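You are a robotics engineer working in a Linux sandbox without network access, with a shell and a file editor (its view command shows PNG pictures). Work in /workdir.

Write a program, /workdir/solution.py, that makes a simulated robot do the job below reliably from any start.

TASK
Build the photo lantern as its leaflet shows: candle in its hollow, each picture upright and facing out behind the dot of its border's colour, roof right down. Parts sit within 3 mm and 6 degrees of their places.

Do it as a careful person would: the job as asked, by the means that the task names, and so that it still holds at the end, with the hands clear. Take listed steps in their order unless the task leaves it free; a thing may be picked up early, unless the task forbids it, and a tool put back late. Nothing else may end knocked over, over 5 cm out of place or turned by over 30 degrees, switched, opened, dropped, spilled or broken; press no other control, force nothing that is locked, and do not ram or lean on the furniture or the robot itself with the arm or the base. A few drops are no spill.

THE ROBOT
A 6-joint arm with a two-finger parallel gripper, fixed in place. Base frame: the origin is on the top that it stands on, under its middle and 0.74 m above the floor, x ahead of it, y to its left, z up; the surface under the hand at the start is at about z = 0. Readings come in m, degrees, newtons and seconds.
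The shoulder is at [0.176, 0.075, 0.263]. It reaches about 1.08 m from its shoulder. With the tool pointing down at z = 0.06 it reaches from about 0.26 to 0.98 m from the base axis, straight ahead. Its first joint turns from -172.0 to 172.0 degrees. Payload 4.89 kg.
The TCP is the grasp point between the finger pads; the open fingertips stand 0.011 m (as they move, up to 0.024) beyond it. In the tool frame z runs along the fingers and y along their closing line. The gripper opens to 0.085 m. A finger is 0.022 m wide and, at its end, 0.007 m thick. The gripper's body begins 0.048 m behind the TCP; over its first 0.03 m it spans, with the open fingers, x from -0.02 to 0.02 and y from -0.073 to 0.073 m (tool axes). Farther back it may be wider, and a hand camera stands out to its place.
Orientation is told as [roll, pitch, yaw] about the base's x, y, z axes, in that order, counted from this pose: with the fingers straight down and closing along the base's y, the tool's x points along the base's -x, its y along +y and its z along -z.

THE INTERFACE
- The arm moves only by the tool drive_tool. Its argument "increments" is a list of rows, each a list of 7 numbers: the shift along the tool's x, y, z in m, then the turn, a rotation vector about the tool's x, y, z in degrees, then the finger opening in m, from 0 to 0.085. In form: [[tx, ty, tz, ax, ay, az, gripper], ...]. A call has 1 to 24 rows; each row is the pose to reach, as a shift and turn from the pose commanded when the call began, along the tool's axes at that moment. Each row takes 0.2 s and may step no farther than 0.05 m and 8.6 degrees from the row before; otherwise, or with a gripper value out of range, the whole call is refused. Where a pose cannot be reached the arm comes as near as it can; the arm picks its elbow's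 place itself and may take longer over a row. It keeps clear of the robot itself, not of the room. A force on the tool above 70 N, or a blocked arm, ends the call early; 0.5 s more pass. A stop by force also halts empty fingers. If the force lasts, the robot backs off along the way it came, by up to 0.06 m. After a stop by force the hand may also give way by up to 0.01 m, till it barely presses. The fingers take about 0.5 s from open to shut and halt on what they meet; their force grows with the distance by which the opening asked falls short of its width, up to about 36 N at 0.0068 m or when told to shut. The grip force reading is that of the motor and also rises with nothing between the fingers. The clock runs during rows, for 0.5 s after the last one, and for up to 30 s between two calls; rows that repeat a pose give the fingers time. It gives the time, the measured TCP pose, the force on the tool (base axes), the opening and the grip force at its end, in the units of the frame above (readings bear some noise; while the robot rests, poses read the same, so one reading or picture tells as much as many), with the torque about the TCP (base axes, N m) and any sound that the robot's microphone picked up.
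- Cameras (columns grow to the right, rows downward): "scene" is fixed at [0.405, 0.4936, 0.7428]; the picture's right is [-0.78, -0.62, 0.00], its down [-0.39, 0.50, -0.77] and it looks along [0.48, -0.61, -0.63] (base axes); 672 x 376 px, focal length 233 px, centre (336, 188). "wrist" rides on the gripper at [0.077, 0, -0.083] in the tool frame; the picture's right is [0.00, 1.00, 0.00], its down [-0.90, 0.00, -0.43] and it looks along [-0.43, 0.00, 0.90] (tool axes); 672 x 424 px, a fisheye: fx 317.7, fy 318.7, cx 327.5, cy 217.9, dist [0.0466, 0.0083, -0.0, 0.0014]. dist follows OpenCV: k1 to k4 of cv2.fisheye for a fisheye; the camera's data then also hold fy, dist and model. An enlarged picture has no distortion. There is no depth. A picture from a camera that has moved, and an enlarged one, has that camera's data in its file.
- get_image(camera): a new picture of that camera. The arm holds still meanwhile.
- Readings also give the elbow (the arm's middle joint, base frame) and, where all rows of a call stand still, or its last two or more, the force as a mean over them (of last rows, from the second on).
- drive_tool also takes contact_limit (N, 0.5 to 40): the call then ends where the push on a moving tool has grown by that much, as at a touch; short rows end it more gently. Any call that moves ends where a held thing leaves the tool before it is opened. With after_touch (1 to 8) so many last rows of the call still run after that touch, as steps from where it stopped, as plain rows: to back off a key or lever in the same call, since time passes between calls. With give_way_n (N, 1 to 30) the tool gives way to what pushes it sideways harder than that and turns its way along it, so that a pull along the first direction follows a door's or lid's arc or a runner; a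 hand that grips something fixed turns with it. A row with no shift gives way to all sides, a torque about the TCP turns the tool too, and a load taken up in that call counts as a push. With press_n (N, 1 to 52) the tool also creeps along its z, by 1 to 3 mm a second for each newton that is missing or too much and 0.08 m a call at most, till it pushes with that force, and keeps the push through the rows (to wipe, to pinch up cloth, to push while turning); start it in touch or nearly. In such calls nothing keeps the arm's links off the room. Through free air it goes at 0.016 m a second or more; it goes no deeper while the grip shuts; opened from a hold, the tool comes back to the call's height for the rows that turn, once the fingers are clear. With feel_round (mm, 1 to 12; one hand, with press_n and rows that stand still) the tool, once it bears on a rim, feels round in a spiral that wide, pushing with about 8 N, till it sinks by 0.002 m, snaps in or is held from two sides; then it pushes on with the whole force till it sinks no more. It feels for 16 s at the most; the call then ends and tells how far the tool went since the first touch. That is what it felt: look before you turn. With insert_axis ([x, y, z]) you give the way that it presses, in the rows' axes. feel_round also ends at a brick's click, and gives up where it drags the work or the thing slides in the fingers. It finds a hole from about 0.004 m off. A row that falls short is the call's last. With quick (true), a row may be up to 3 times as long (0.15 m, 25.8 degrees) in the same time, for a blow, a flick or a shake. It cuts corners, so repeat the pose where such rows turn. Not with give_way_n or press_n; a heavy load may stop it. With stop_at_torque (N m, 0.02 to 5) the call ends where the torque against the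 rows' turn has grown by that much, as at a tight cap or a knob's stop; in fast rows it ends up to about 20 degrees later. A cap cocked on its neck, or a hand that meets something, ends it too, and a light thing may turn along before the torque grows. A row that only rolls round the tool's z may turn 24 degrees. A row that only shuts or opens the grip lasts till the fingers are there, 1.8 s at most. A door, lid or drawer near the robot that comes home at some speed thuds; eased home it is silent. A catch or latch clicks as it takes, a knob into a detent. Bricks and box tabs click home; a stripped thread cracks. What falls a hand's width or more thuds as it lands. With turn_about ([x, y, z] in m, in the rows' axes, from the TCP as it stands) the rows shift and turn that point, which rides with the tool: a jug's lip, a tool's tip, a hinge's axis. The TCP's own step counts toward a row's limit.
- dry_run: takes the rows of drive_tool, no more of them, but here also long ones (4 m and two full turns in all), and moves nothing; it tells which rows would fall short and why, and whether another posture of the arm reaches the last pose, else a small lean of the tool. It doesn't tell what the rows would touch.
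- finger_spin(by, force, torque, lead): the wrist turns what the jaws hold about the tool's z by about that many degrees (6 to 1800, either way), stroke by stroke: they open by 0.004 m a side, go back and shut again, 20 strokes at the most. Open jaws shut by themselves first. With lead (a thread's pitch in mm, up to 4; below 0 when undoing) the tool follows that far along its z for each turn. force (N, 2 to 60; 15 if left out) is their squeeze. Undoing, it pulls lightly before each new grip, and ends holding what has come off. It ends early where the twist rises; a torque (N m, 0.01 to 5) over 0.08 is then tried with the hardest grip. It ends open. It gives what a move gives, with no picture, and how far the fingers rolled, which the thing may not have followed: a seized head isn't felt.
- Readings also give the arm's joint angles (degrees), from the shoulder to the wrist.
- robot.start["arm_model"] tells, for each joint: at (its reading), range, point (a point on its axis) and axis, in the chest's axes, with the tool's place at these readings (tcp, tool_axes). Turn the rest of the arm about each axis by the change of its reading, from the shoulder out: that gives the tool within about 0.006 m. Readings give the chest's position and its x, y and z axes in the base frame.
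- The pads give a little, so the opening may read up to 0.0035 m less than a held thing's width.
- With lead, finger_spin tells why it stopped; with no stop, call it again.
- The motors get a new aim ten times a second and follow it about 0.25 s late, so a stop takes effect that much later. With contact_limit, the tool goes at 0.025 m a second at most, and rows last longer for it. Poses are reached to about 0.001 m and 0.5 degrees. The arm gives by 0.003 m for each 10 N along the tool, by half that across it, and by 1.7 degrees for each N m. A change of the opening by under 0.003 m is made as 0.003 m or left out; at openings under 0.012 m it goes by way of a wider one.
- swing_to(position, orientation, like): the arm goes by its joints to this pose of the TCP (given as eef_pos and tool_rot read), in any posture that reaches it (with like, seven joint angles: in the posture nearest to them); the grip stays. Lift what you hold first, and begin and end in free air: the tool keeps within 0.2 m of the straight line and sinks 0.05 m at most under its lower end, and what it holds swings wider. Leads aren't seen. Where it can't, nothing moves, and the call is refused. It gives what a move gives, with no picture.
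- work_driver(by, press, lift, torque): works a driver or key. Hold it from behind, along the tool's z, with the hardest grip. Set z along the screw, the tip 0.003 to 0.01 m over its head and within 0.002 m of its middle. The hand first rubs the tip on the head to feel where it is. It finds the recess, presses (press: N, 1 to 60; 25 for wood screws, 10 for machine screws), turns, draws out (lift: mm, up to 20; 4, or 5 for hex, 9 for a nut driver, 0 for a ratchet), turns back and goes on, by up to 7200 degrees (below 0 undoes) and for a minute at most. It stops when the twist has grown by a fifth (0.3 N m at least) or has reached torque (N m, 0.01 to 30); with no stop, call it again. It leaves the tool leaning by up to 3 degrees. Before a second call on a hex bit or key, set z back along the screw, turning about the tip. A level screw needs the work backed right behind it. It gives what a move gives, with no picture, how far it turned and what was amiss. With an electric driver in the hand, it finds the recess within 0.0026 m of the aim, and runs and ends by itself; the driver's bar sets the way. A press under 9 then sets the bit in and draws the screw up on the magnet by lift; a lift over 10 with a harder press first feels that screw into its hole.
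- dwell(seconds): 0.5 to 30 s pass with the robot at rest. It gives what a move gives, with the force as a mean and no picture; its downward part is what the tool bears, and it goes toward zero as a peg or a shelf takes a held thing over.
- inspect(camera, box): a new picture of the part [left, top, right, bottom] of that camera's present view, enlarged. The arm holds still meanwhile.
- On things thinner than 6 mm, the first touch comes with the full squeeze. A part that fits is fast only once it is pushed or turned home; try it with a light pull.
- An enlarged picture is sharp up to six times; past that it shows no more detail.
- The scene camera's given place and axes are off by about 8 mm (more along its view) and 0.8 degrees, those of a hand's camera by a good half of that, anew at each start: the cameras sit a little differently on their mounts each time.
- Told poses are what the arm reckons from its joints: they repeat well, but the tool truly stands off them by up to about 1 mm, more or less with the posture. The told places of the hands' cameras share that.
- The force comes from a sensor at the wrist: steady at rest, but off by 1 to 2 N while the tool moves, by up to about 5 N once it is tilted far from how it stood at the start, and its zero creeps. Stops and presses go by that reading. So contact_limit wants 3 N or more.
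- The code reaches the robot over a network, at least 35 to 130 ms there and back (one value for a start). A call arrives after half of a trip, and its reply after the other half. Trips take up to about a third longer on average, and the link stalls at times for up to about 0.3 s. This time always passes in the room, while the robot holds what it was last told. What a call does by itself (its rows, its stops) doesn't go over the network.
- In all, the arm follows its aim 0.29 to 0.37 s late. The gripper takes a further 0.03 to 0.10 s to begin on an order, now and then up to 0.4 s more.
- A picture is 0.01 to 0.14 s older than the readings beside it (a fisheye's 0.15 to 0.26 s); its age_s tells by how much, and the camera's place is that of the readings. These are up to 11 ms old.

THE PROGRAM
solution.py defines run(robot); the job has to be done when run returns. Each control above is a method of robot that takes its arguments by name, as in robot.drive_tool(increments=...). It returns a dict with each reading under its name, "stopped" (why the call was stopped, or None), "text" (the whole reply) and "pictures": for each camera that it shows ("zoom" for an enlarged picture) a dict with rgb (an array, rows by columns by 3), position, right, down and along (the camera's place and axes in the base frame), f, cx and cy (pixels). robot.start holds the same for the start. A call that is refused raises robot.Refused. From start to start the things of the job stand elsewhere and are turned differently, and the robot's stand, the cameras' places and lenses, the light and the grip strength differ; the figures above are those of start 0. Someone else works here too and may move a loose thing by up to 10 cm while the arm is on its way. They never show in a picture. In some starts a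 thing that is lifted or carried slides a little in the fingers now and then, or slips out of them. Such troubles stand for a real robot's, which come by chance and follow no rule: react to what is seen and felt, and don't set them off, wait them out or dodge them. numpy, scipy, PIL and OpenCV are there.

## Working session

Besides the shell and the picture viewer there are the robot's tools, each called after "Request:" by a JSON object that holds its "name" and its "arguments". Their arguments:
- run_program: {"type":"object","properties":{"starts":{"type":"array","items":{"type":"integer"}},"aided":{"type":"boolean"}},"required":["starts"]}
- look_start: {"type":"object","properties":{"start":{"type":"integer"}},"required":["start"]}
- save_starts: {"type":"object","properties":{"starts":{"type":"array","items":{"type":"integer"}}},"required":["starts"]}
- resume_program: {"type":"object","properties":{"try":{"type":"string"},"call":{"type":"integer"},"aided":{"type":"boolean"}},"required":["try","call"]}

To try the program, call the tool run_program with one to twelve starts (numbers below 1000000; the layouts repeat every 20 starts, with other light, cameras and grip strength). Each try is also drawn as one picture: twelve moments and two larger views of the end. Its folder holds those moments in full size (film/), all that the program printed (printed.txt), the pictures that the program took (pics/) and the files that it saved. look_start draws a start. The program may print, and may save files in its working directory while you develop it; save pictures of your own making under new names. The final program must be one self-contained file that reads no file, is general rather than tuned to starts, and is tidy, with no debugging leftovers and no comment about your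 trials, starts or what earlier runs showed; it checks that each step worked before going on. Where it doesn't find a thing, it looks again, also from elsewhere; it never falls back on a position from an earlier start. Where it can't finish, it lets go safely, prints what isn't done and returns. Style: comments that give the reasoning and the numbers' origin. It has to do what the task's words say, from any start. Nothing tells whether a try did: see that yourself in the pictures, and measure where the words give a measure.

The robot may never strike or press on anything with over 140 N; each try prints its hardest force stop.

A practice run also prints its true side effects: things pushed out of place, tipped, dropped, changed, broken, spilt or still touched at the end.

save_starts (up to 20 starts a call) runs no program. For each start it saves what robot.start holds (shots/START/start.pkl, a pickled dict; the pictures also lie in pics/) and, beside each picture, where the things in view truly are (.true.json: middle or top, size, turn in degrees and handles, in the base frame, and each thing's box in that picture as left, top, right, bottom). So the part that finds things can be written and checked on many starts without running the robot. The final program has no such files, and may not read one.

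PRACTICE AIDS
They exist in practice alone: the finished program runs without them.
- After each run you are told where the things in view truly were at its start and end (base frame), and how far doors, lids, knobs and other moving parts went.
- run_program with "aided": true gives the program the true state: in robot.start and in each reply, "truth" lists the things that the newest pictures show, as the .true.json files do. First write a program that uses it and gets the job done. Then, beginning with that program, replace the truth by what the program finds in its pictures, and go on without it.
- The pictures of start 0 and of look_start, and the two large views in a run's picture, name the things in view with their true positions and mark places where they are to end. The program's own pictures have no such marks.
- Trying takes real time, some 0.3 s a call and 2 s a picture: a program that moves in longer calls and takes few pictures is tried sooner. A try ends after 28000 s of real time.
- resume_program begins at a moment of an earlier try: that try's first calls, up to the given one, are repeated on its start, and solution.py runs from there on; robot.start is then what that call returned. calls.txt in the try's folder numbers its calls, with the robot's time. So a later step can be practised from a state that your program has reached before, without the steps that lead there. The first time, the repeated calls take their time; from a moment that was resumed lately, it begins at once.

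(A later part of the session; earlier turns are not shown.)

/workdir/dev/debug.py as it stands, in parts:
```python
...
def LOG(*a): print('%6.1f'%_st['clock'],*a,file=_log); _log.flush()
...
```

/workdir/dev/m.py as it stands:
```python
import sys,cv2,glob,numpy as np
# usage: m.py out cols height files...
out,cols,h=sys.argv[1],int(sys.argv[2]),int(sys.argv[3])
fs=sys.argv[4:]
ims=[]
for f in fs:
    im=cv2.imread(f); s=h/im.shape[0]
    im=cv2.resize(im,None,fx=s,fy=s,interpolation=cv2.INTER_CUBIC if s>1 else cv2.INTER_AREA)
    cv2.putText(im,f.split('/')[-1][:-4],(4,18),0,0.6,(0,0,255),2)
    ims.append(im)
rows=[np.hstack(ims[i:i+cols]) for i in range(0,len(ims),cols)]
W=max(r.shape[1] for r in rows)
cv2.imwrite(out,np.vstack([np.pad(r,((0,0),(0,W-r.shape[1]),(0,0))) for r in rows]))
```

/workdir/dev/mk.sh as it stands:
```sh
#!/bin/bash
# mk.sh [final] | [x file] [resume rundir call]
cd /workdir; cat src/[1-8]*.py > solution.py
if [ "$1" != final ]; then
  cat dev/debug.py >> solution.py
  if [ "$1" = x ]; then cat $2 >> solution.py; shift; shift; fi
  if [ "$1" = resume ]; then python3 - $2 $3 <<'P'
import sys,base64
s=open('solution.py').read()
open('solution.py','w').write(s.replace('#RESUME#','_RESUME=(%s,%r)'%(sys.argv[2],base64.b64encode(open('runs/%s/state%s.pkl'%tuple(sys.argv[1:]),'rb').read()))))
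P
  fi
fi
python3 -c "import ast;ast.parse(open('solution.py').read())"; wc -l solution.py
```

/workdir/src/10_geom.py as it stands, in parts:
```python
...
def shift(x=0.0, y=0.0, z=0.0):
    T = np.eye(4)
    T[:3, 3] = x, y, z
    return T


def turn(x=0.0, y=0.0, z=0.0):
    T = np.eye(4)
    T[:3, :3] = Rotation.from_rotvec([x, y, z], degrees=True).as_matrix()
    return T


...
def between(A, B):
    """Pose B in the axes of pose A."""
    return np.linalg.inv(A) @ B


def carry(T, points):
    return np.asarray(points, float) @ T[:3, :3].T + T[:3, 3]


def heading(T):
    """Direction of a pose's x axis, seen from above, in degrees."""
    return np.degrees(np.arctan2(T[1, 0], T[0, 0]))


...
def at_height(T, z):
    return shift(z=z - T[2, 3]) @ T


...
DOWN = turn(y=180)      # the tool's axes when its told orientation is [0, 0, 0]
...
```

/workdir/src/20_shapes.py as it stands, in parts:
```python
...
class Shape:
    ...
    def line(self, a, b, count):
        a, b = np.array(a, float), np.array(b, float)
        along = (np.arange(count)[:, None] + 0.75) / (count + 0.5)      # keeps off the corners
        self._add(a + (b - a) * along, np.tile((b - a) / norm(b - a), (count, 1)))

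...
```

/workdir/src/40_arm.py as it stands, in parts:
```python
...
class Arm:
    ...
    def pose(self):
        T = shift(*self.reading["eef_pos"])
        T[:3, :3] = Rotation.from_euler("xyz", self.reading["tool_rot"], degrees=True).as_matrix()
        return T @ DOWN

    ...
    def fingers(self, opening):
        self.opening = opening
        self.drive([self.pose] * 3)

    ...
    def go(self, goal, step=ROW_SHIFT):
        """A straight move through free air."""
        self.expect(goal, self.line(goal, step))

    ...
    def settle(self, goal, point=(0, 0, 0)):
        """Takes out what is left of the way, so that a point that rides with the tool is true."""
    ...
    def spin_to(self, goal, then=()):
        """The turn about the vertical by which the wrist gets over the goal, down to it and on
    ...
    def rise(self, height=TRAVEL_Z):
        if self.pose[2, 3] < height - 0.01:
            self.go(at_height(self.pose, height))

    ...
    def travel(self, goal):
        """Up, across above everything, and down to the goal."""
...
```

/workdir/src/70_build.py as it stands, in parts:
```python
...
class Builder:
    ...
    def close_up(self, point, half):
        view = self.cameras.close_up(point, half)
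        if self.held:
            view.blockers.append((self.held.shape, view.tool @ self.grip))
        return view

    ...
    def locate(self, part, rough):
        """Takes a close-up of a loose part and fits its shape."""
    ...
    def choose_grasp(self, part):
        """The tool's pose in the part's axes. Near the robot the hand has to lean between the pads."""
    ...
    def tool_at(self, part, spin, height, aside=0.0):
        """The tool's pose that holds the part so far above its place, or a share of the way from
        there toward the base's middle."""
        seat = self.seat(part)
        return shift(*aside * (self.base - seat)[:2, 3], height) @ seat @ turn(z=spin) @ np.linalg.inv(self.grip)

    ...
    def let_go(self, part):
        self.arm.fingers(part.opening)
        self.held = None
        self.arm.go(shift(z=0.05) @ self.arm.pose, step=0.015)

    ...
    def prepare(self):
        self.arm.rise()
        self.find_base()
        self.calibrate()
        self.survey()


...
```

```bash
cd /workdir/runs; for d in 020_start0 020_start2 020_start1; do echo == $d; sed -n '/install roof/,$p' $d/log.txt | grep -v "locate_posts" | cut -c1-170 | head -48; done; grep -h -B8 -A12 "left the tool" 020_start7/log.txt | cut -c1-170 | head -40; grep "moved" 020*/log.txt | grep -v "candle.*0.047"
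```

```text
== 020_start0
 418.0 install roof (call 375)
 418.0 pick roof 
 426.0     match 082 locate ROOF [ 1.08  2.6   0.11 -0.03 -0.12 -0.03] share 0.84 n 184
 426.0     fit 082 locate ROOF [ 0.02 -0.02 -0.06 -0.04 -0.09  0.  ] share 0.85 n 184
 429.8     match 083 locate ROOF [-1.25 -0.25  0.15  0.04 -0.02 -0.02] share 0.80 n 148
 434.6       drive pick {'contact_limit': 6} left [-0.24  0.    0.01  0.23 -0.33  0.04] F [-0.4, -0.3, 0.2] w 0.054  []
 438.9     grip [-0.13  0.   62.32] w 0.0316 lean 0.4 j7 -34.0
 438.9 place roof 
 444.4        TRUTH held roof: centre in tool [ 0.42 -0.08 27.1 ] minus belief [ 0.65 -0.08 -1.72] tilt 0 (belief 0.3) dyaw -3.9
 444.4     match 084 locate_held ROOF [ 3.07 -0.22 -3.07  0.15  6.02  0.15] share 0.48 n 114
 444.4        TRUTH held roof: centre in tool [-0.31  0.6  27.1 ] minus belief [-6.17  0.9   1.49] tilt 0 (belief 6.2) dyaw -3.8
 444.4     match 085 locate_base BASE [ 0.32 -0.41  0.01  0.   -0.    0.02] share 1.00 n 35
 446.2        TRUTH held roof: centre in tool [-0.53 -0.24 27.14] minus belief [-6.4   0.05  1.52] tilt 6 (belief 0.5) dyaw -3.8
 446.2     match 086 locate_held ROOF [-1.79  0.14  2.15 -0.27 -4.71 -0.2 ] share 0.51 n 111
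 446.2        TRUTH held roof: centre in tool [-0.53 -0.24 27.14] minus belief [-2.48 -0.2  -1.02] tilt 6 (belief 5.0) dyaw -4.1
 446.2     match 087 locate_base BASE [-0.05  0.11  0.27  0.    0.   -0.03] share 1.00 n 45
 450.2 lower roof 
 450.2     aim error [  0.21  -0.4   14.72   0.07  -0.11 -90.12]
 451.9       drive lower {'contact_limit': 5} left [ 1.   -0.26 17.2   0.   -0.1   0.  ] F [0.2, -0.5, 0.6] w 0.0312 stopped in row 5: touch []
 451.9     height 9.2 [  0.47  -0.87   9.23   0.15  -0.03 -90.12]
 451.9        TRUTH held roof: centre in tool [ 0.65  0.   26.49] minus belief [-1.3   0.05 -1.67] tilt 0 (belief 0.1) dyaw -4.0
 451.9     match 088 locate_held ROOF [ 2.94 -0.1  -2.24  0.17 -1.19  0.05] share 0.46 n 112
 454.5        TRUTH held roof: centre in tool [ 0.94 -0.02 26.89] minus belief [-3.36  0.2   0.94] tilt 1 (belief 0.2) dyaw -3.9
 454.5     match 089 locate_held ROOF [ 0.57  0.05 -0.5  -0.11  0.58  0.29] share 0.54 n 113
 454.5        TRUTH held roof: centre in tool [ 0.94 -0.02 26.89] minus belief [-4.19  0.08  1.49] tilt 1 (belief 0.4) dyaw -3.6
 454.5     match 090 locate_base BASE [ 0.17  0.01 -0.16 -0.    0.    0.02] share 1.00 n 43
 457.4 lower roof 
 457.4     aim error [  0.04  -0.15  14.49   0.1   -0.31 -89.98]
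 458.9       drive lower {'contact_limit': 5} left [ 1.13 -0.25 19.97  0.    0.   -0.  ] F [0.2, -0.6, 0.9] w 0.0312 stopped in row 4: touch []
 458.9     height 12.0 [  0.22  -0.93  11.99   0.1   -0.31 -89.98]
 458.9        TRUTH held roof: centre in tool [ 0.22  0.68 26.4 ] minus belief [-4.92  0.78  1.  ] tilt 0 (belief 0.3) dyaw -3.1
 458.9     match 091 locate_held ROOF [-1.02 -0.01  0.86  0.1  -1.41 -0.21] share 0.50 n 112
 476.4       drive g {'press_n': 8, 'feel_round': 3} left [ 0.37  1.99  0.1  -0.02  0.2  -0.9 ] F [0.5, 0.2, 7.7] w 0.0312  ['the tool went since the first touch: [-0.001
 478.8        TRUTH held roof: centre in tool [ 0.28  0.02 27.2 ] minus belief [-3.21  0.19  0.82] tilt 2 (belief 0.1) dyaw -3.9
 478.8     match 092 locate_held ROOF [-0.01  0.   -0.05 -0.25  0.21  0.33] share 0.48 n 112
 478.8        TRUTH held roof: centre in tool [ 0.28  0.02 27.2 ] minus belief [-3.3   0.06  0.88] tilt 2 (belief 0.3) dyaw -3.6
 478.8     match 093 locate_base BASE [ 0.06 -0.03 -0.11 -0.    0.   -0.05] share 1.00 n 43
 483.9 lower roof 
 483.9     aim error [  0.37   0.27  15.3    0.29  -0.03 -89.96]
 485.4       drive lower {'contact_limit': 5} left [-0.83  0.47 19.2   0.2   0.2   0.1 ] F [0.2, -0.5, 0.9] w 0.0312 stopped in row 5: touch []
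 485.4     height 11.2 [  0.03   0.79  11.19   0.29  -0.34 -89.86]
 485.4        TRUTH held roof: centre in tool [-0.86  0.3  26.3 ] minus belief [-4.44  0.34 -0.03] tilt 0 (belief 0.4) dyaw -3.2
 485.4     match 094 locate_held ROOF [-0.25 -0.03  0.03 -0.05 -0.98 -0.07] share 0.56 n 111
 503.1       drive g {'press_n': 8, 'feel_round': 3} left [ 1.29  2.22  0.22  0.11 -0.09 -1.3 ] F [-0.5, 0.5, 6.7] w 0.0312  ['the tool went since the first touch: [-0.00
 505.4        TRUTH held roof: centre in tool [-0.1  -0.05 26.7 ] minus belief [-2.98 -0.    0.29] tilt 1 (belief 0.3) dyaw -3.5
 505.4     match 095 locate_held ROOF [-0.13 -0.01  0.07 -0.22  0.01  0.53] share 0.51 n 111
 505.4        TRUTH held roof: centre in tool [-0.1  -0.05 26.7 ] minus belief [-2.85 -0.12  0.22] tilt 1 (belief 0.3) dyaw -3.0
 505.4     match 096 locate_base BASE [-0.22 -0.11 -0.13 -0.   -0.    0.04] share 1.00 n 44
== 020_start2
 436.3 install roof (call 377)
 436.3 pick roof 
 444.4     match 080 locate ROOF [ 0.05  1.42 -0.41 -0.08  0.01  0.27] share 0.69 n 188
 444.4     fit 080 locate ROOF [-0.03 -0.02 -0.08 -0.07  0.02  0.01] share 0.69 n 188
 448.3     match 081 locate ROOF [-0.42  0.53 -0.69 -0.1  -0.01 -0.13] share 0.74 n 150
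 452.0       drive pick {'contact_limit': 6} left [ 0.09  0.09 -0.61 -0.38  0.15 -0.25] F [-0.7, 0.0, -0.3] w 0.054  []
 458.5     grip [-0.64  0.   61.59] w 0.0312 lean 0.6 j7 0.8
 458.5 place roof 
 463.3        TRUTH held roof: centre in tool [-3.7   1.92 27.83] minus belief [-2.97  1.92 -0.27] tilt 9 (belief 0.2) dyaw -2.7
 463.3     match 082 locate_held ROOF [-4.29 -0.08 14.51 -0.09 -4.43  0.86] share 0.31 n 113
 463.3   !! TROUBLE in place the roof can't be made out in the fingers at [ 331.9 -562.2  299.8]
 463.3   !! TROUBLE in install the roof can't be made out in the fingers at [ 331.9 -562.2  299.8]
 463.3 regroup (call 403)
 463.3 survey 
 467.8        TRUTH held roof: centre in tool [-4.01  2.52 27.59] minus belief [-3.28  2.52 -0.5 ] tilt 9 (belief 0.3) dyaw -2.8
 471.2        TRUTH held roof: centre in tool [-3.09  2.45 27.8 ] minus belief [-2.36  2.45 -0.29] tilt 9 (belief 0.2) dyaw -2.3
 474.7        TRUTH held roof: centre in tool [-4.33  2.01 28.51] minus belief [-3.6   2.01  0.41] tilt 9 (belief 0.1) dyaw -2.6
 478.1        TRUTH held roof: centre in tool [-3.2   2.17 27.81] minus belief [-2.47  2.17 -0.29] tilt 9 (belief 0.3) dyaw -2.6
 478.1     base [ 500.95 -414.34   35.21    0.      0.    -24.  ] [('roof', [196, -252, 8, 0, 0, 0])]
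 478.1 install roof (call 419)
 478.1 place roof 
 481.7        TRUTH held roof: centre in tool [-3.55  1.35 27.5 ] minus belief [-2.82  1.35 -0.59] tilt 9 (belief 0.2) dyaw -2.2
 481.7     match 087 locate_held ROOF [-4.39 -0.16 14.93  0.06 -3.63  0.18] share 0.29 n 112
 481.7   !! TROUBLE in place the roof can't be made out in the fingers at [ 500.2 -413.7  299.5]
 481.7   !! TROUBLE in install the roof can't be made out in the fingers at [ 500.2 -413.7  299.5]
 481.7 regroup (call 423)
 481.7 survey 
 485.9        TRUTH held roof: centre in tool [-3.35  2.14 27.6 ] minus belief [-2.62  2.14 -0.49] tilt 9 (belief 0.1) dyaw -2.5
 489.3        TRUTH held roof: centre in tool [-4.16  1.88 28.  ] minus belief [-3.43  1.88 -0.09] tilt 9 (belief 0.4) dyaw -3.2
 492.7        TRUTH held roof: centre in tool [-4.34  1.84 28.01] minus belief [-3.61  1.84 -0.09] tilt 9 (belief 0.3) dyaw -2.6
 496.2        TRUTH held roof: centre in tool [-3.47  2.07 28.53] minus belief [-2.74  2.07  0.44] tilt 9 (belief 0.5) dyaw -2.5
 496.2     base [ 330.95 -572.34   35.21    0.      0.    126.  ] [('roof', [196, -252, 8, 0, 0, 0])]
 496.2 install roof (call 439)
 496.2 place roof 
 501.4        TRUTH held roof: centre in tool [-3.46  1.69 27.81] minus belief [-2.73  1.69 -0.28] tilt 9 (belief 0.2) dyaw -2.8
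 501.4     match 092 locate_held ROOF [ 0.03  0.13 -9.6  -0.07 -3.53  0.42] share 0.39 n 109
 501.4   !! TROUBLE in place the roof can't be made out in the fingers at [ 330.5 -571.2  298.8]
 501.4   !! TROUBLE in install the roof can't be made out in the fingers at [ 330.5 -571.2  298.8]
== 020_start1
 435.6 install roof (call 360)
 435.6 pick roof 
 441.1     match 078 locate ROOF [ 3.36  1.37 -0.06 -0.05 -0.08 -0.05] share 0.83 n 188
 441.1     fit 078 locate ROOF [ 0.01 -0.02 -0.06 -0.05 -0.06  0.  ] share 0.84 n 188
 445.1     match 079 locate ROOF [-0.3   0.14 -0.4  -0.03 -0.01  0.01] share 0.80 n 149
 452.3       drive pick {'contact_limit': 6} left [ 0.46  0.01  0.01  0.13  0.26 -0.26] F [0.4, -0.4, 0.8] w 0.054  []
 455.7     grip [ 0.74  0.   62.21] w 0.0316 lean 0.4 j7 -32.7
 455.7 place roof 
 460.5        TRUTH held roof: centre in tool [ 0.44  0.19 27.8 ] minus belief [-0.14  0.19 -0.91] tilt 0 (belief 0.2) dyaw 0.4
 460.5     match 080 locate_held ROOF [ 0.18 -0.18  0.47 -0.16  0.09 -0.27] share 0.78 n 112
 460.5        TRUTH held roof: centre in tool [ 0.44  0.19 27.8 ] minus belief [-0.37  0.29 -1.38] tilt 0 (belief 0.2) dyaw 0.1
 460.5     match 081 locate_base BASE [ 0.03  0.29 -0.34  0.   -0.    0.02] share 1.00 n 44
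 462.4        TRUTH held roof: centre in tool [ 0.12  0.17 28.  ] minus belief [-0.7   0.27 -1.18] tilt 0 (belief 0.3) dyaw -0.5
 462.4     match 082 locate_held ROOF [-0.04 -0.02  0.04 -0.03  0.07 -0.04] share 0.73 n 112
 462.4        TRUTH held roof: centre in tool [ 0.12  0.17 28.  ] minus belief [-0.69  0.28 -1.22] tilt 0 (belief 0.3) dyaw -0.5
 462.4     match 083 locate_base BASE [ 0.1   0.2   0.1  -0.   -0.   -0.04] share 0.93 n 44
 465.5 lower roof 
 465.5     aim error [-0.03  0.15 15.08  0.37  0.08 89.75]
 468.3       drive lower {'contact_limit': 5} left [-0.17  0.19  7.28 -0.1   0.    0.  ] F [-0.6, -0.3, 0.9] w 0.0316 stopped in row 11: touch []
 468.3     height -0.7 [ 0.27 -0.1  -0.72  0.29  0.   89.75]
 468.3 let_go roof 
 471.6 check roof 
 472.6        TRUTH moved lantern roof [0.419, -0.357, 0.195] 161.0 -> [0.418, -0.357, 0.169] 161.0 0
 472.6     match 084 locate_base BASE [ 0.06 -0.33  0.02 -0.   -0.   -0.07] share 1.00 n 42
 472.6     fit 084 check ROOF [ 0.23  0.37 -1.34  0.83 -0.06 -0.16] share 0.85 n 155
 212.3 install post 4 (call 178)
 212.3 pick post 4 
 217.9     match 043 locate POST [-1.83  1.99 -0.26 -0.07  0.17  0.15] share 0.86 n 162
 217.9     fit 043 locate POST [ 0.04  0.03 -0.15 -0.01  0.01 -0.01] share 0.86 n 162
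 221.7     match 044 locate POST [ 0.53 -0.41  0.16 -0.09 -0.04 -0.02] share 0.82 n 115
 229.1       drive pick {'contact_limit': 6} left [ 0.39  0.27  0.16  0.05  0.37 -0.25] F [0.2, 0.0, -1.1] w 0.0358  []
 236.2     grip [  1.04   0.   100.25] w 0.0141 lean 0.4 j7 -39.2
 236.2 place post 4 
 237.7       drive go {} left [ 0.38 -0.09 -3.4  -0.1  -0.   -0.  ] F [-0.2, -0.5, -1.4] w 0.0 stopped in row 5: the held thing left the tool []
 237.7   !! TROUBLE in place the arm didn't get there (stopped in row 5: the held thing left the tool; the commanded pose is now the measured one) at [ 748.9 -365.5  296.
 237.7   !! TROUBLE in install the arm didn't get there (stopped in row 5: the held thing left the tool; the commanded pose is now the measured one) at [ 748.9 -365.5  29
 237.7 regroup (call 201)
 239.2 survey 
 252.7     base [ 426.67 -400.4    36.14    0.      0.    165.37] [('post 4', [750, -362, 23, 0, 0, -89]), ('blue pane', [159, -416, 9, 0, 0, 5]), ('orange pane', [279, -
 252.7 install post 4 (call 218)
 252.7 pick post 4 
 271.9     match 049 locate POST [ 1.69 -1.   -0.05 -0.11  0.08  0.22] share 0.88 n 162
 271.9     fit 049 locate POST [ 0.01  0.   -0.03 -0.    0.   -0.01] share 0.88 n 162
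 275.7     match 050 locate POST [ 0.33 -0.21  0.14 -0.01 -0.03 -0.08] share 0.85 n 115
 279.6       drive pick {'contact_limit': 6} left [-0.24  0.34 -0.17 -0.16 -0.27  0.13] F [0.3, 0.2, -1.4] w 0.0358  []
 283.0     grip [-0.72  0.   99.83] w 0.0141 lean 0.4 j7 -39.3
 283.0 place post 4 
 287.6        TRUTH held post 4: centre in tool [ 0.5 -0.  50.2] minus belief [ 0.98 -0.    0.37] tilt 0 (belief 0.2) dyaw -0.3
020_start1/log.txt: 472.6        TRUTH moved lantern roof [0.419, -0.357, 0.195] 161.0 -> [0.418, -0.357, 0.169] 161.0 0
020_start7/log.txt: 518.1        TRUTH moved lantern roof [0.426, -0.399, 0.195] 75.0 -> [0.426, -0.4, 0.169] 75.0 0
```

```bash
cd /workdir/runs; python3 ../dev/m.py ../view/a.png 4 480 020_start0/v082.jpg 020_start0/v083.jpg 020_start0/v084.jpg 020_start0/v087.jpg 020_start2/v080.jpg 020_start2/v082.jpg 020_start1/v080.jpg 020_start1/v083.jpg 020_start1/v084.jpg 020_start1/v077.jpg 020_start1/v074.jpg 020_start1/v076.jpg
```

```text
(no output)
```

View /workdir/view/a.png

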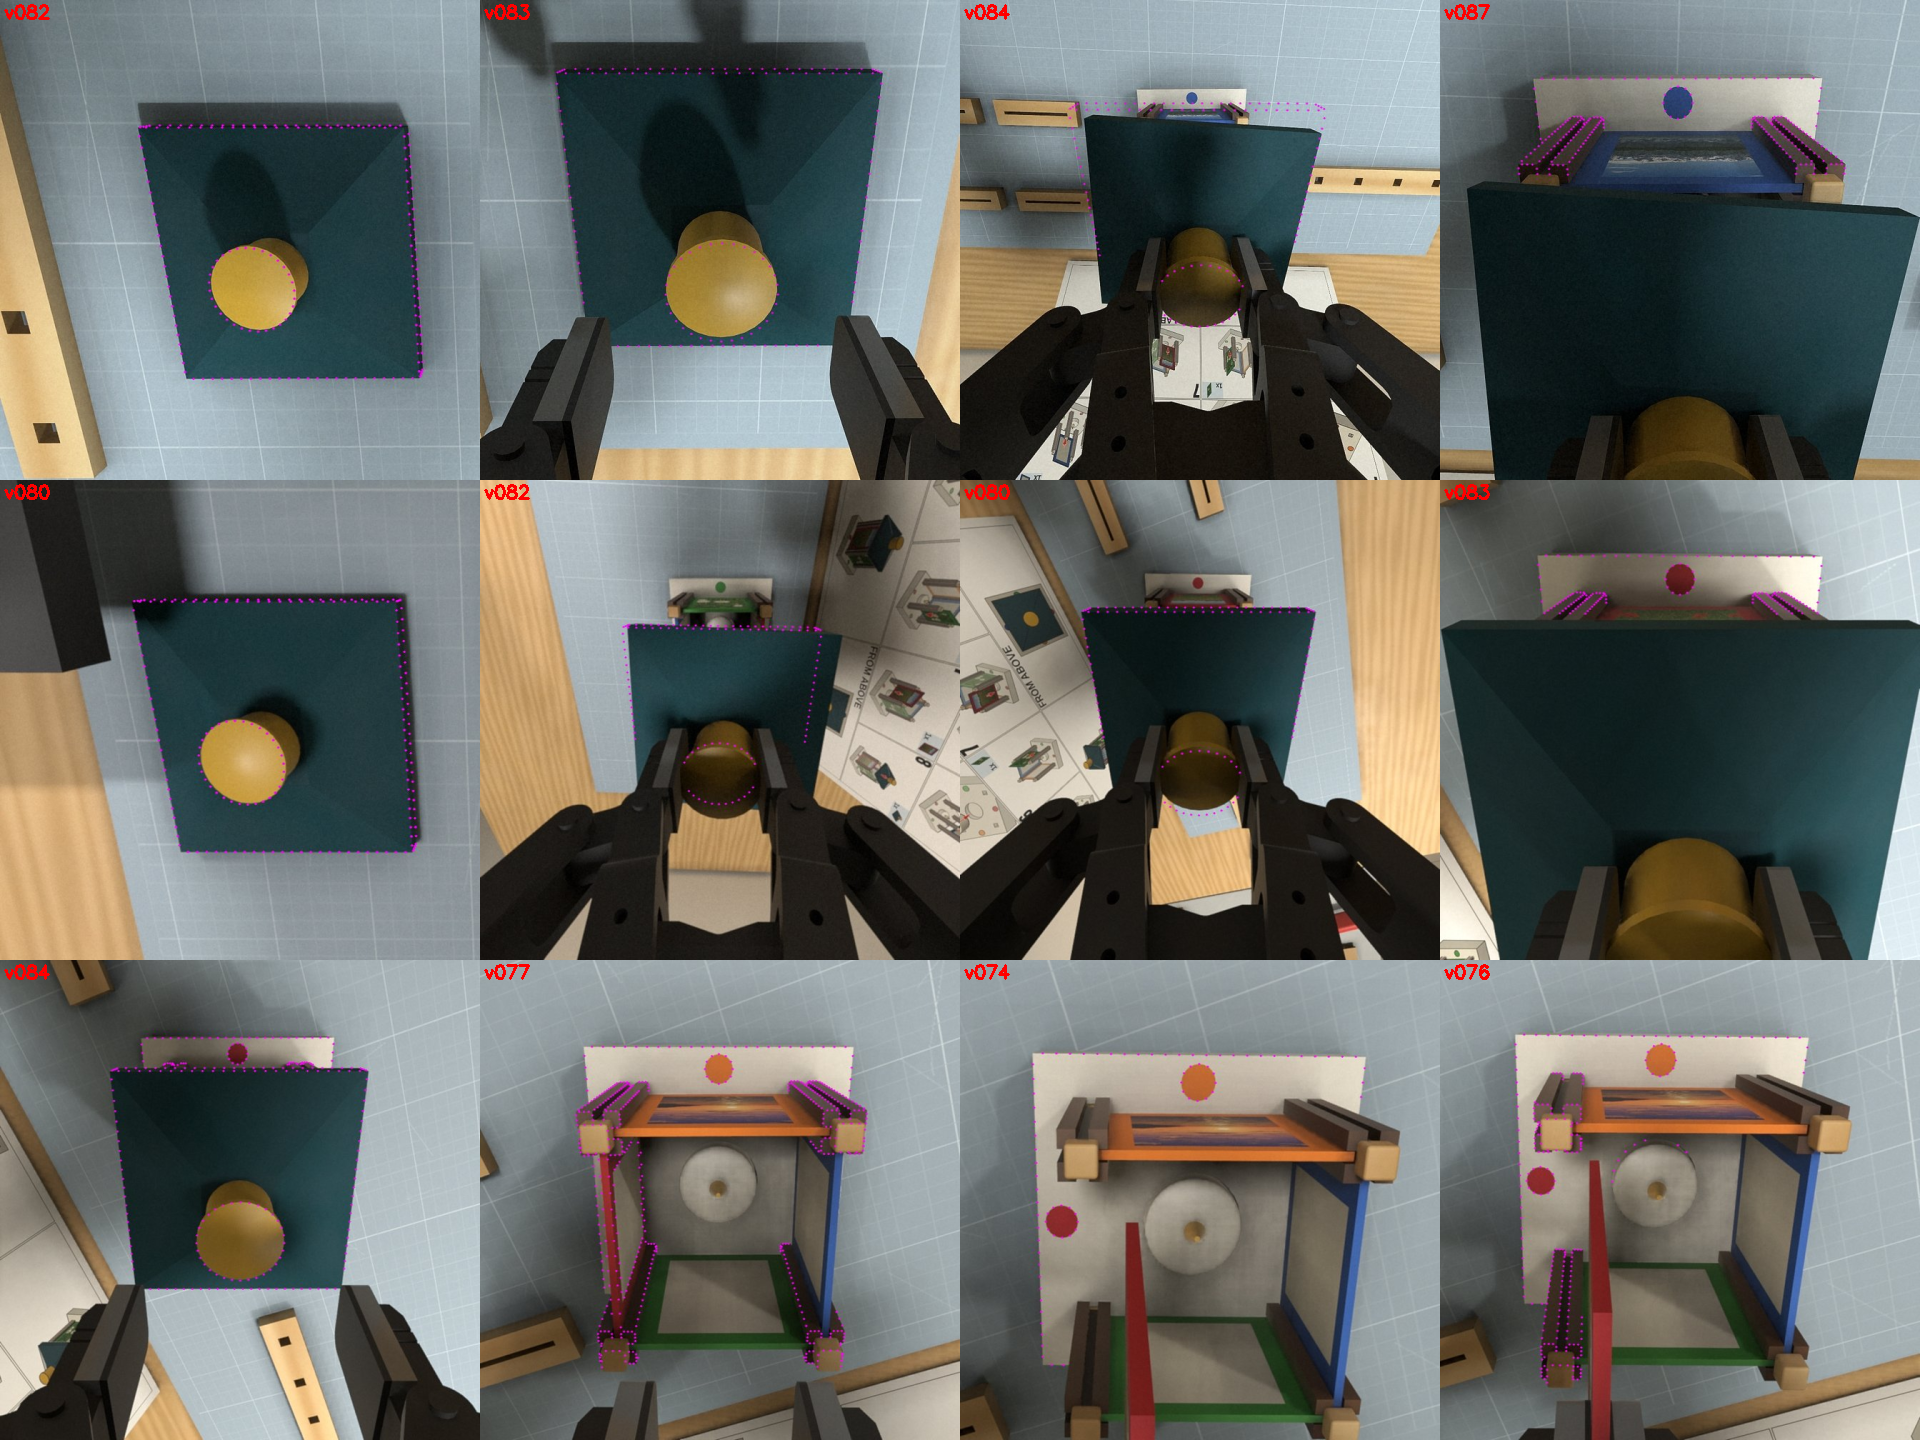

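```bash
cd /workdir; cat > dev/x2.py <<'E'
def experiment(robot):
    b=Builder(robot); b.prepare(); arm=b.arm; part=b.parts[-1]
    grasp=b.choose_grasp(part); arm.opening=part.opening
    arm.travel(at_height(part.pose@grasp,.25)); b.locate(part,True)
    for k,roll in enumerate((-55,55)):
        g=part.pose@shift(z=.04)@turn(z=heading(arm.pose@DOWN)-heading(part.pose))@DOWN@turn(x=roll)@shift(z=-.16)
        if arm.spin_to(g) is not None:
            arm.travel(g); b.close_up(carry(part.pose,[0,0,.035]),.065); arm.go(at_height(g,.3))
    arm.travel(shift(z=.05)@part.pose@grasp); b.locate(part,False)
    for dz in (0,-.012):
        tool=shift(z=dz)@part.pose@grasp
        arm.line(tool,step=.005,contact_limit=6); arm.settle(tool); arm.fingers(0)
        b.held,b.grip=part,between(arm.pose,part.pose); home=arm.pose; LOG('closed',dz,arm.width,arm.reading['force'],arm.reading['grasp_force'])
        look=lambda t:(LOG(t,arm.width,arm.reading['force']),b.close_up(carry(arm.pose@b.grip,[0,0,.03]),.085))
        look('closed')
        arm.go(shift(z=.025)@arm.pose,step=.006); look('lifted')
        arm.rise(); look('risen')
        arm.travel(at_height(b.tool_at(part,0,0),.3)); look('there')
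        arm.travel(shift(z=.02)@home); look('back')
        arm.line(shift(z=-.003)@home,step=.003,contact_limit=5); b.let_go(part); b.locate(part,True)
E
dev/mk.sh x dev/x2.py resume 020_start2 377
```

```text
1314 solution.py
```

Request:
{"name": "resume_program", "arguments": {"try": "020_start2", "call": 377, "aided": true}}

```text
start 2: the program crashed; ended at 481 s after 43 calls; force stops 0; side effects: none; picture: runs/021_start2/film.png
truly, at the start (base frame, m): plaster lantern base middle [0.332, -0.562, 0.022], turned 93.0 degrees; battery candle middle [0.225, -0.463, 0.027], turned 120.0 degrees; grooved post middle [0.321, -0.171, 0.073], turned -90.0 degrees; grooved post middle [0.321, -0.225, 0.073], turned -90.0 degrees; grooved post middle [0.321, -0.279, 0.073], turned -90.0 degrees; grooved post middle [0.321, -0.333, 0.073], turned -90.0 degrees; lake pane middle [0.359, -0.812, 0.058], turned -90.0 degrees; sunset pane middle [0.359, -0.692, 0.058], turned -90.0 degrees; daisy pane middle [0.244, -0.692, 0.058], turned -90.0 degrees; poppy pane middle [0.244, -0.812, 0.058], turned -90.0 degrees; lantern roof middle [0.196, -0.252, 0.043], turned -90.0 degrees
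truly, at the end (base frame, m): plaster lantern base middle [0.332, -0.562, 0.022], turned 93.0 degrees; battery candle middle [0.331, -0.562, 0.047], turned 122.0 degrees; grooved post middle [0.374, -0.601, 0.085], turned -177.0 degrees; grooved post middle [0.37, -0.521, 0.085], turned -177.0 degrees; grooved post middle [0.294, -0.604, 0.085], turned -87.0 degrees; grooved post middle [0.29, -0.524, 0.085], turned -90.0 degrees; lake pane middle [0.292, -0.564, 0.084], turned -87.0 degrees; sunset pane middle [0.334, -0.602, 0.084], turned 2.0 degrees; daisy pane middle [0.33, -0.523, 0.084], turned -177.0 degrees; poppy pane middle [0.371, -0.561, 0.084], turned 93.0 degrees; lantern roof middle [0.209, -0.275, 0.04], turned 87.0 degrees; cardboard base middle [0.29, -0.02, 0.005], turned 87.0 degrees; photo lantern project board middle [0.276, -0.507, 0.013], turned -90.0 degrees
Traceback (most recent call last):
  File "solution.py", line 1294, in run
    globals().get('experiment',_run)(robot)
    ~~~~~~~~~~~~~~~~~~~~~~~~~~~~~~~~^^^^^^^
  File "solution.py", line 1314, in experiment
    arm.line(shift(z=-.003)@home,step=.003,contact_limit=5); b.let_go(part); b.locate(part,True)
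                                                                             ~~~~~~~~^^^^^^^^^^^
  File "solution.py", line 966, in locate
    raise Trouble(f"the {part.name} isn't where it was")
<run_path>.Trouble: the roof isn't where it was
```

```bash
cd /workdir/runs/021_start2; cut -c1-170 log.txt; python3 ../../dev/m.py ../../view/a.png 4 480 v00[2-9].jpg v01*.jpg
```

```text
 446.6     match 001 locate ROOF [ 0.07  1.98 -1.02 -0.07  0.    0.18] share 0.78 n 160
 446.6     fit 001 locate ROOF [ 0.   -0.02 -0.12 -0.12  0.   -0.  ] share 0.79 n 160
 458.9     match 003 locate ROOF [-0.16  0.04  0.3  -0.06 -0.01 -0.03] share 0.72 n 148
 461.8       drive experiment {'contact_limit': 6} left [ 0.09  0.08  0.14 -0.01 -0.15 -0.05] F [-0.7, 0.2, -0.5] w 0.054  []
 463.2 closed 0 0.0316 [-0.3, 0.7, -0.8] 24.4
 463.2 closed 0.0316 [-0.3, 0.7, -0.8]
 463.2        TRUTH held roof: centre in tool [-0.    0.25 27.4 ] minus belief [ 0.14  0.12 -1.34] tilt 0 (belief 0.3) dyaw -0.2
 465.2 lifted 0.0316 [-0.6, 0.4, -1.4]
 465.2        TRUTH held roof: centre in tool [-0.25  0.15 28.2 ] minus belief [-0.11  0.02 -0.54] tilt 0 (belief 0.4) dyaw -0.2
 467.3 risen 0.0316 [-0.3, 0.2, -1.5]
 467.3        TRUTH held roof: centre in tool [-4.2   1.74 28.11] minus belief [-4.06  1.61 -0.63] tilt 11 (belief 0.3) dyaw -3.2
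 470.7 there 0.0316 [-0.6, 0.2, -0.7]
 470.7        TRUTH held roof: centre in tool [-4.41  1.39 27.89] minus belief [-4.27  1.26 -0.85] tilt 10 (belief 0.1) dyaw -2.8
 476.7 back 0.028 [3.9, -12.1, 7.1]
 476.7        TRUTH held roof: centre in tool [13.45 -0.2  13.46] minus belief [ 13.6   -0.33 -15.28] tilt 91 (belief 0.7) dyaw 3.1
 477.9       drive experiment {'contact_limit': 5} left [ 6.28  0.61 26.05 -0.8   0.21  0.8 ] F [1.5, -3.6, -0.9] w 0.028 stopped in row 2: touch []
 477.9 let_go roof 
 481.0        TRUTH moved lantern roof [0.195, -0.244, 0.08] 4.0 -> [0.209, -0.275, 0.04] 87.0 127
 481.0     match 009 locate ROOF [-12.   -13.36   0.18  -0.01  -0.     0.11] share 0.18 n 157
 481.0     fit 009 locate ROOF [ 0.01 -0.    0.02 -0.01 -0.    0.02] share 0.19 n 157[ WARN:0@0.050] global loadsave.cpp:275 findDecoder imread_('v01*.jpg'): can't open/read file: check file path/integrity
Traceback (most recent call last):
  File "/workdir/runs/021_start2/../../dev/m.py", line 7, in <module>
    im=cv2.imread(f); s=h/im.shape[0]
                          ^^^^^^^^
AttributeError: 'NoneType' object has no attribute 'shape'
```

View /workdir/view/a.png

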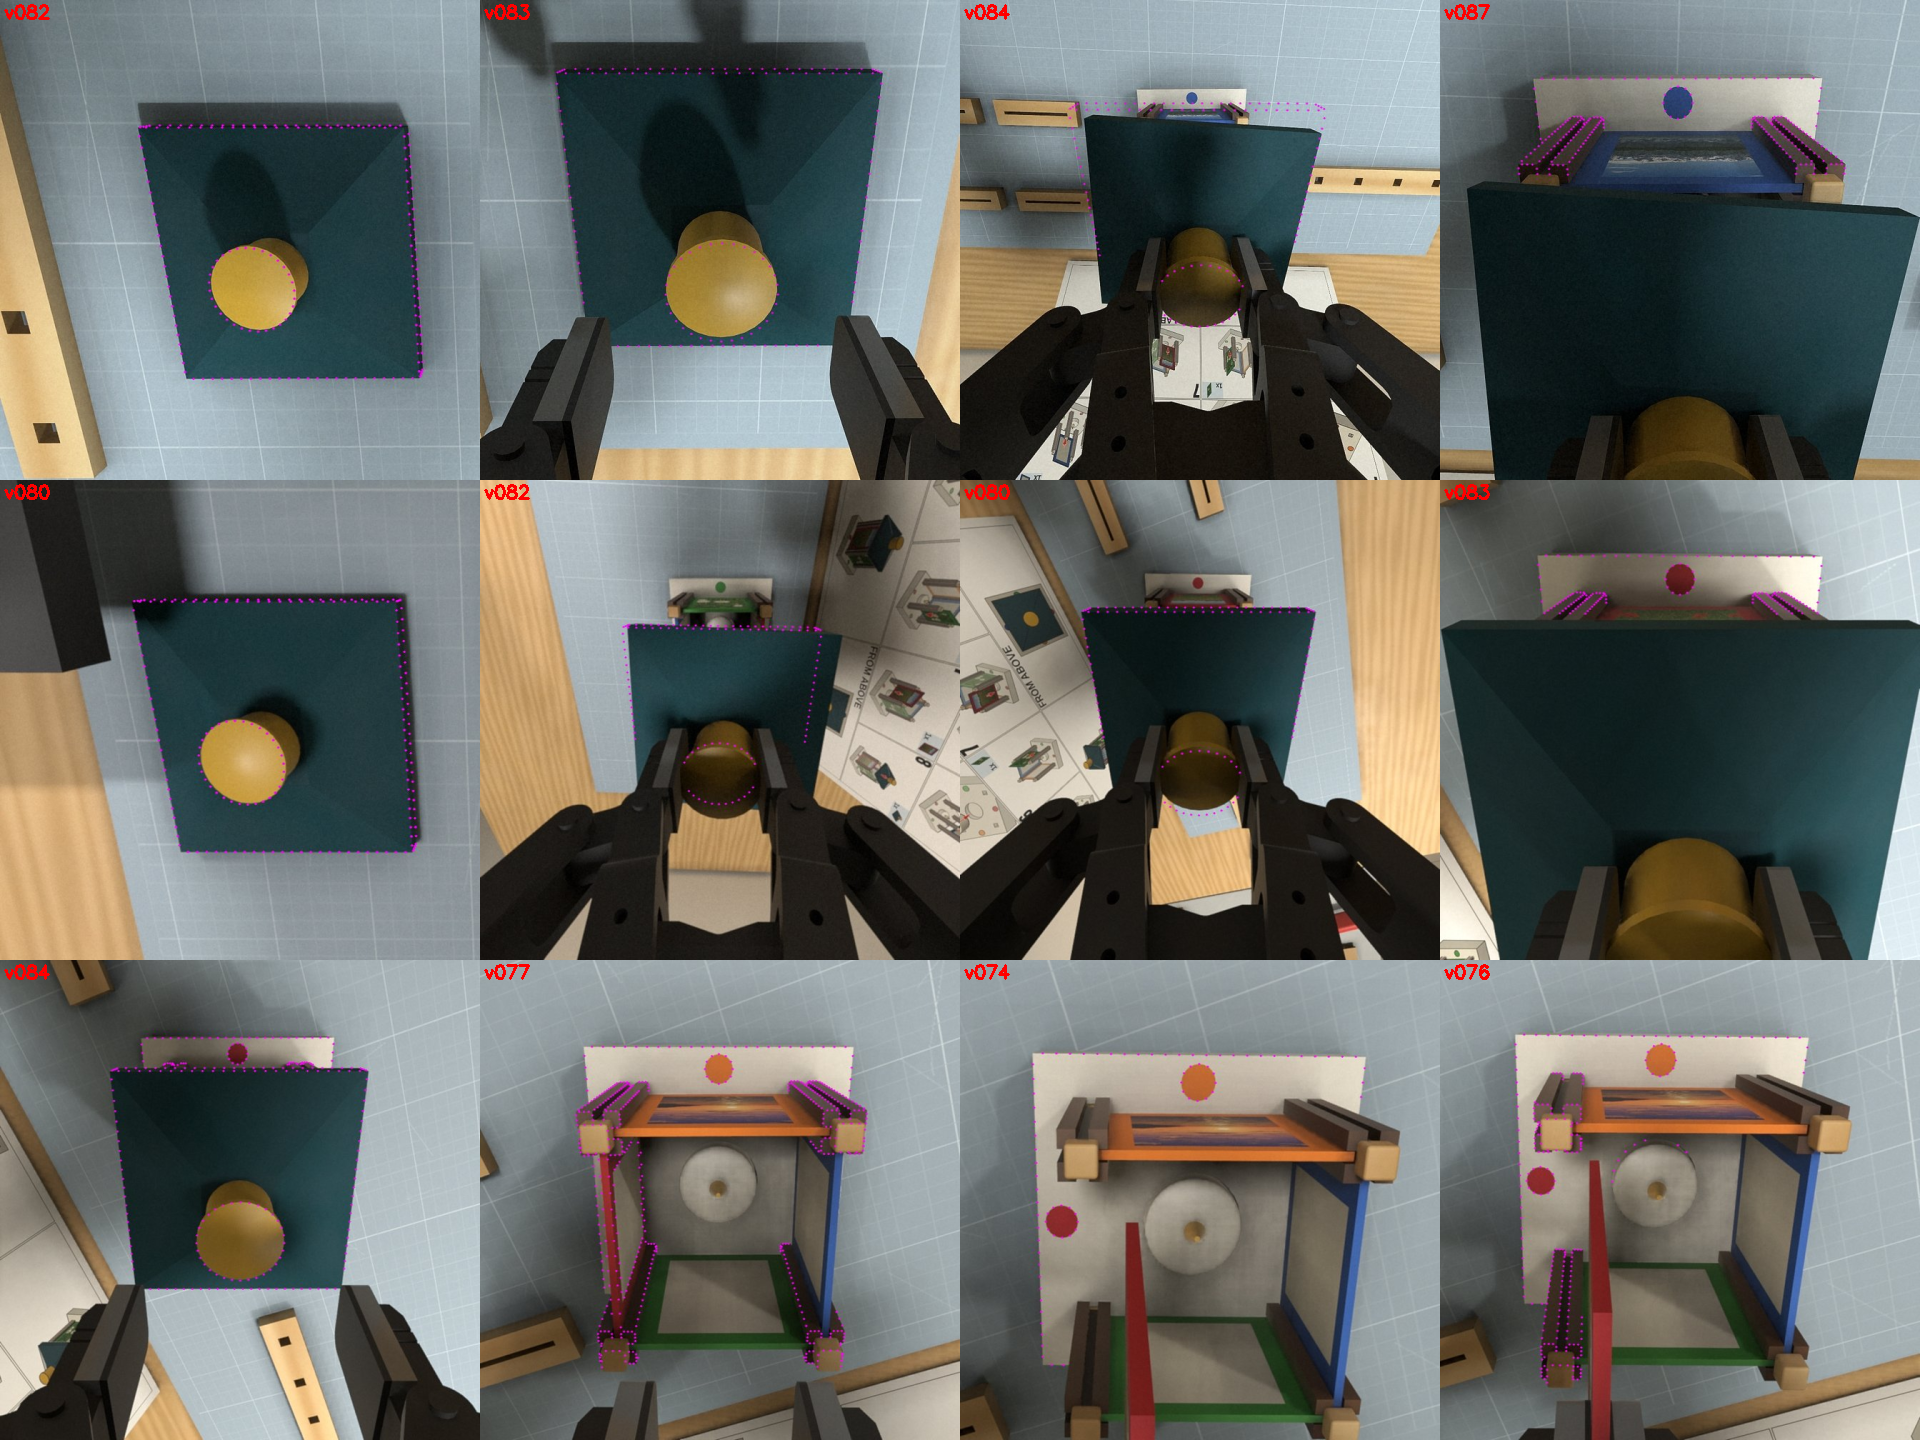

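```bash
cd /workdir; ls; ls src dev; wc -l src/*; ls runs | tail -20; ls runs/021_start2
```

```text
dev
pics
runs
shots
solution.py
src
start0
view
dev:
debug.py
e1.py
e2.py
e3.py
g1.py
g2.py
g3.py
g4.py
lib.py
lib0.py
m.py
mk.sh
mont.py
mounts.pkl
pnp.pkl
t1.py
t10.py
t11.py
t2.py
t3.py
t4.py
t5.py
t6.py
t7.py
t8.py
t9.py
truths.py
vis0.py
x1.py
x2.py
x_exp.py
x_lib.py

src:
10_geom.py
20_shapes.py
30_view.py
35_paint.py
40_arm.py
50_camera.py
60_parts.py
70_build.py
   82 src/10_geom.py
  164 src/20_shapes.py
  137 src/30_view.py
  156 src/35_paint.py
  131 src/40_arm.py
   57 src/50_camera.py
   80 src/60_parts.py
  391 src/70_build.py
 1198 total
013_start39
014_start0
015_start0
016_start0
017_start0
018_start0
018_start1
019_start0
019_start1
019_start2
019_start3
019_start4
019_start5
019_start6
019_start7
020_start0
020_start1
020_start2
020_start7
021_start2
calls.txt
film
film.png
log.txt
pics
printed.txt
solution.py
v001.jpg
v001.pkl
v002.jpg
v002.pkl
v003.jpg
v003.pkl
v004.jpg
v004.pkl
v005.jpg
v005.pkl
v006.jpg
v006.pkl
v007.jpg
v007.pkl
v008.jpg
v008.pkl
v009.jpg
v009.pkl
```

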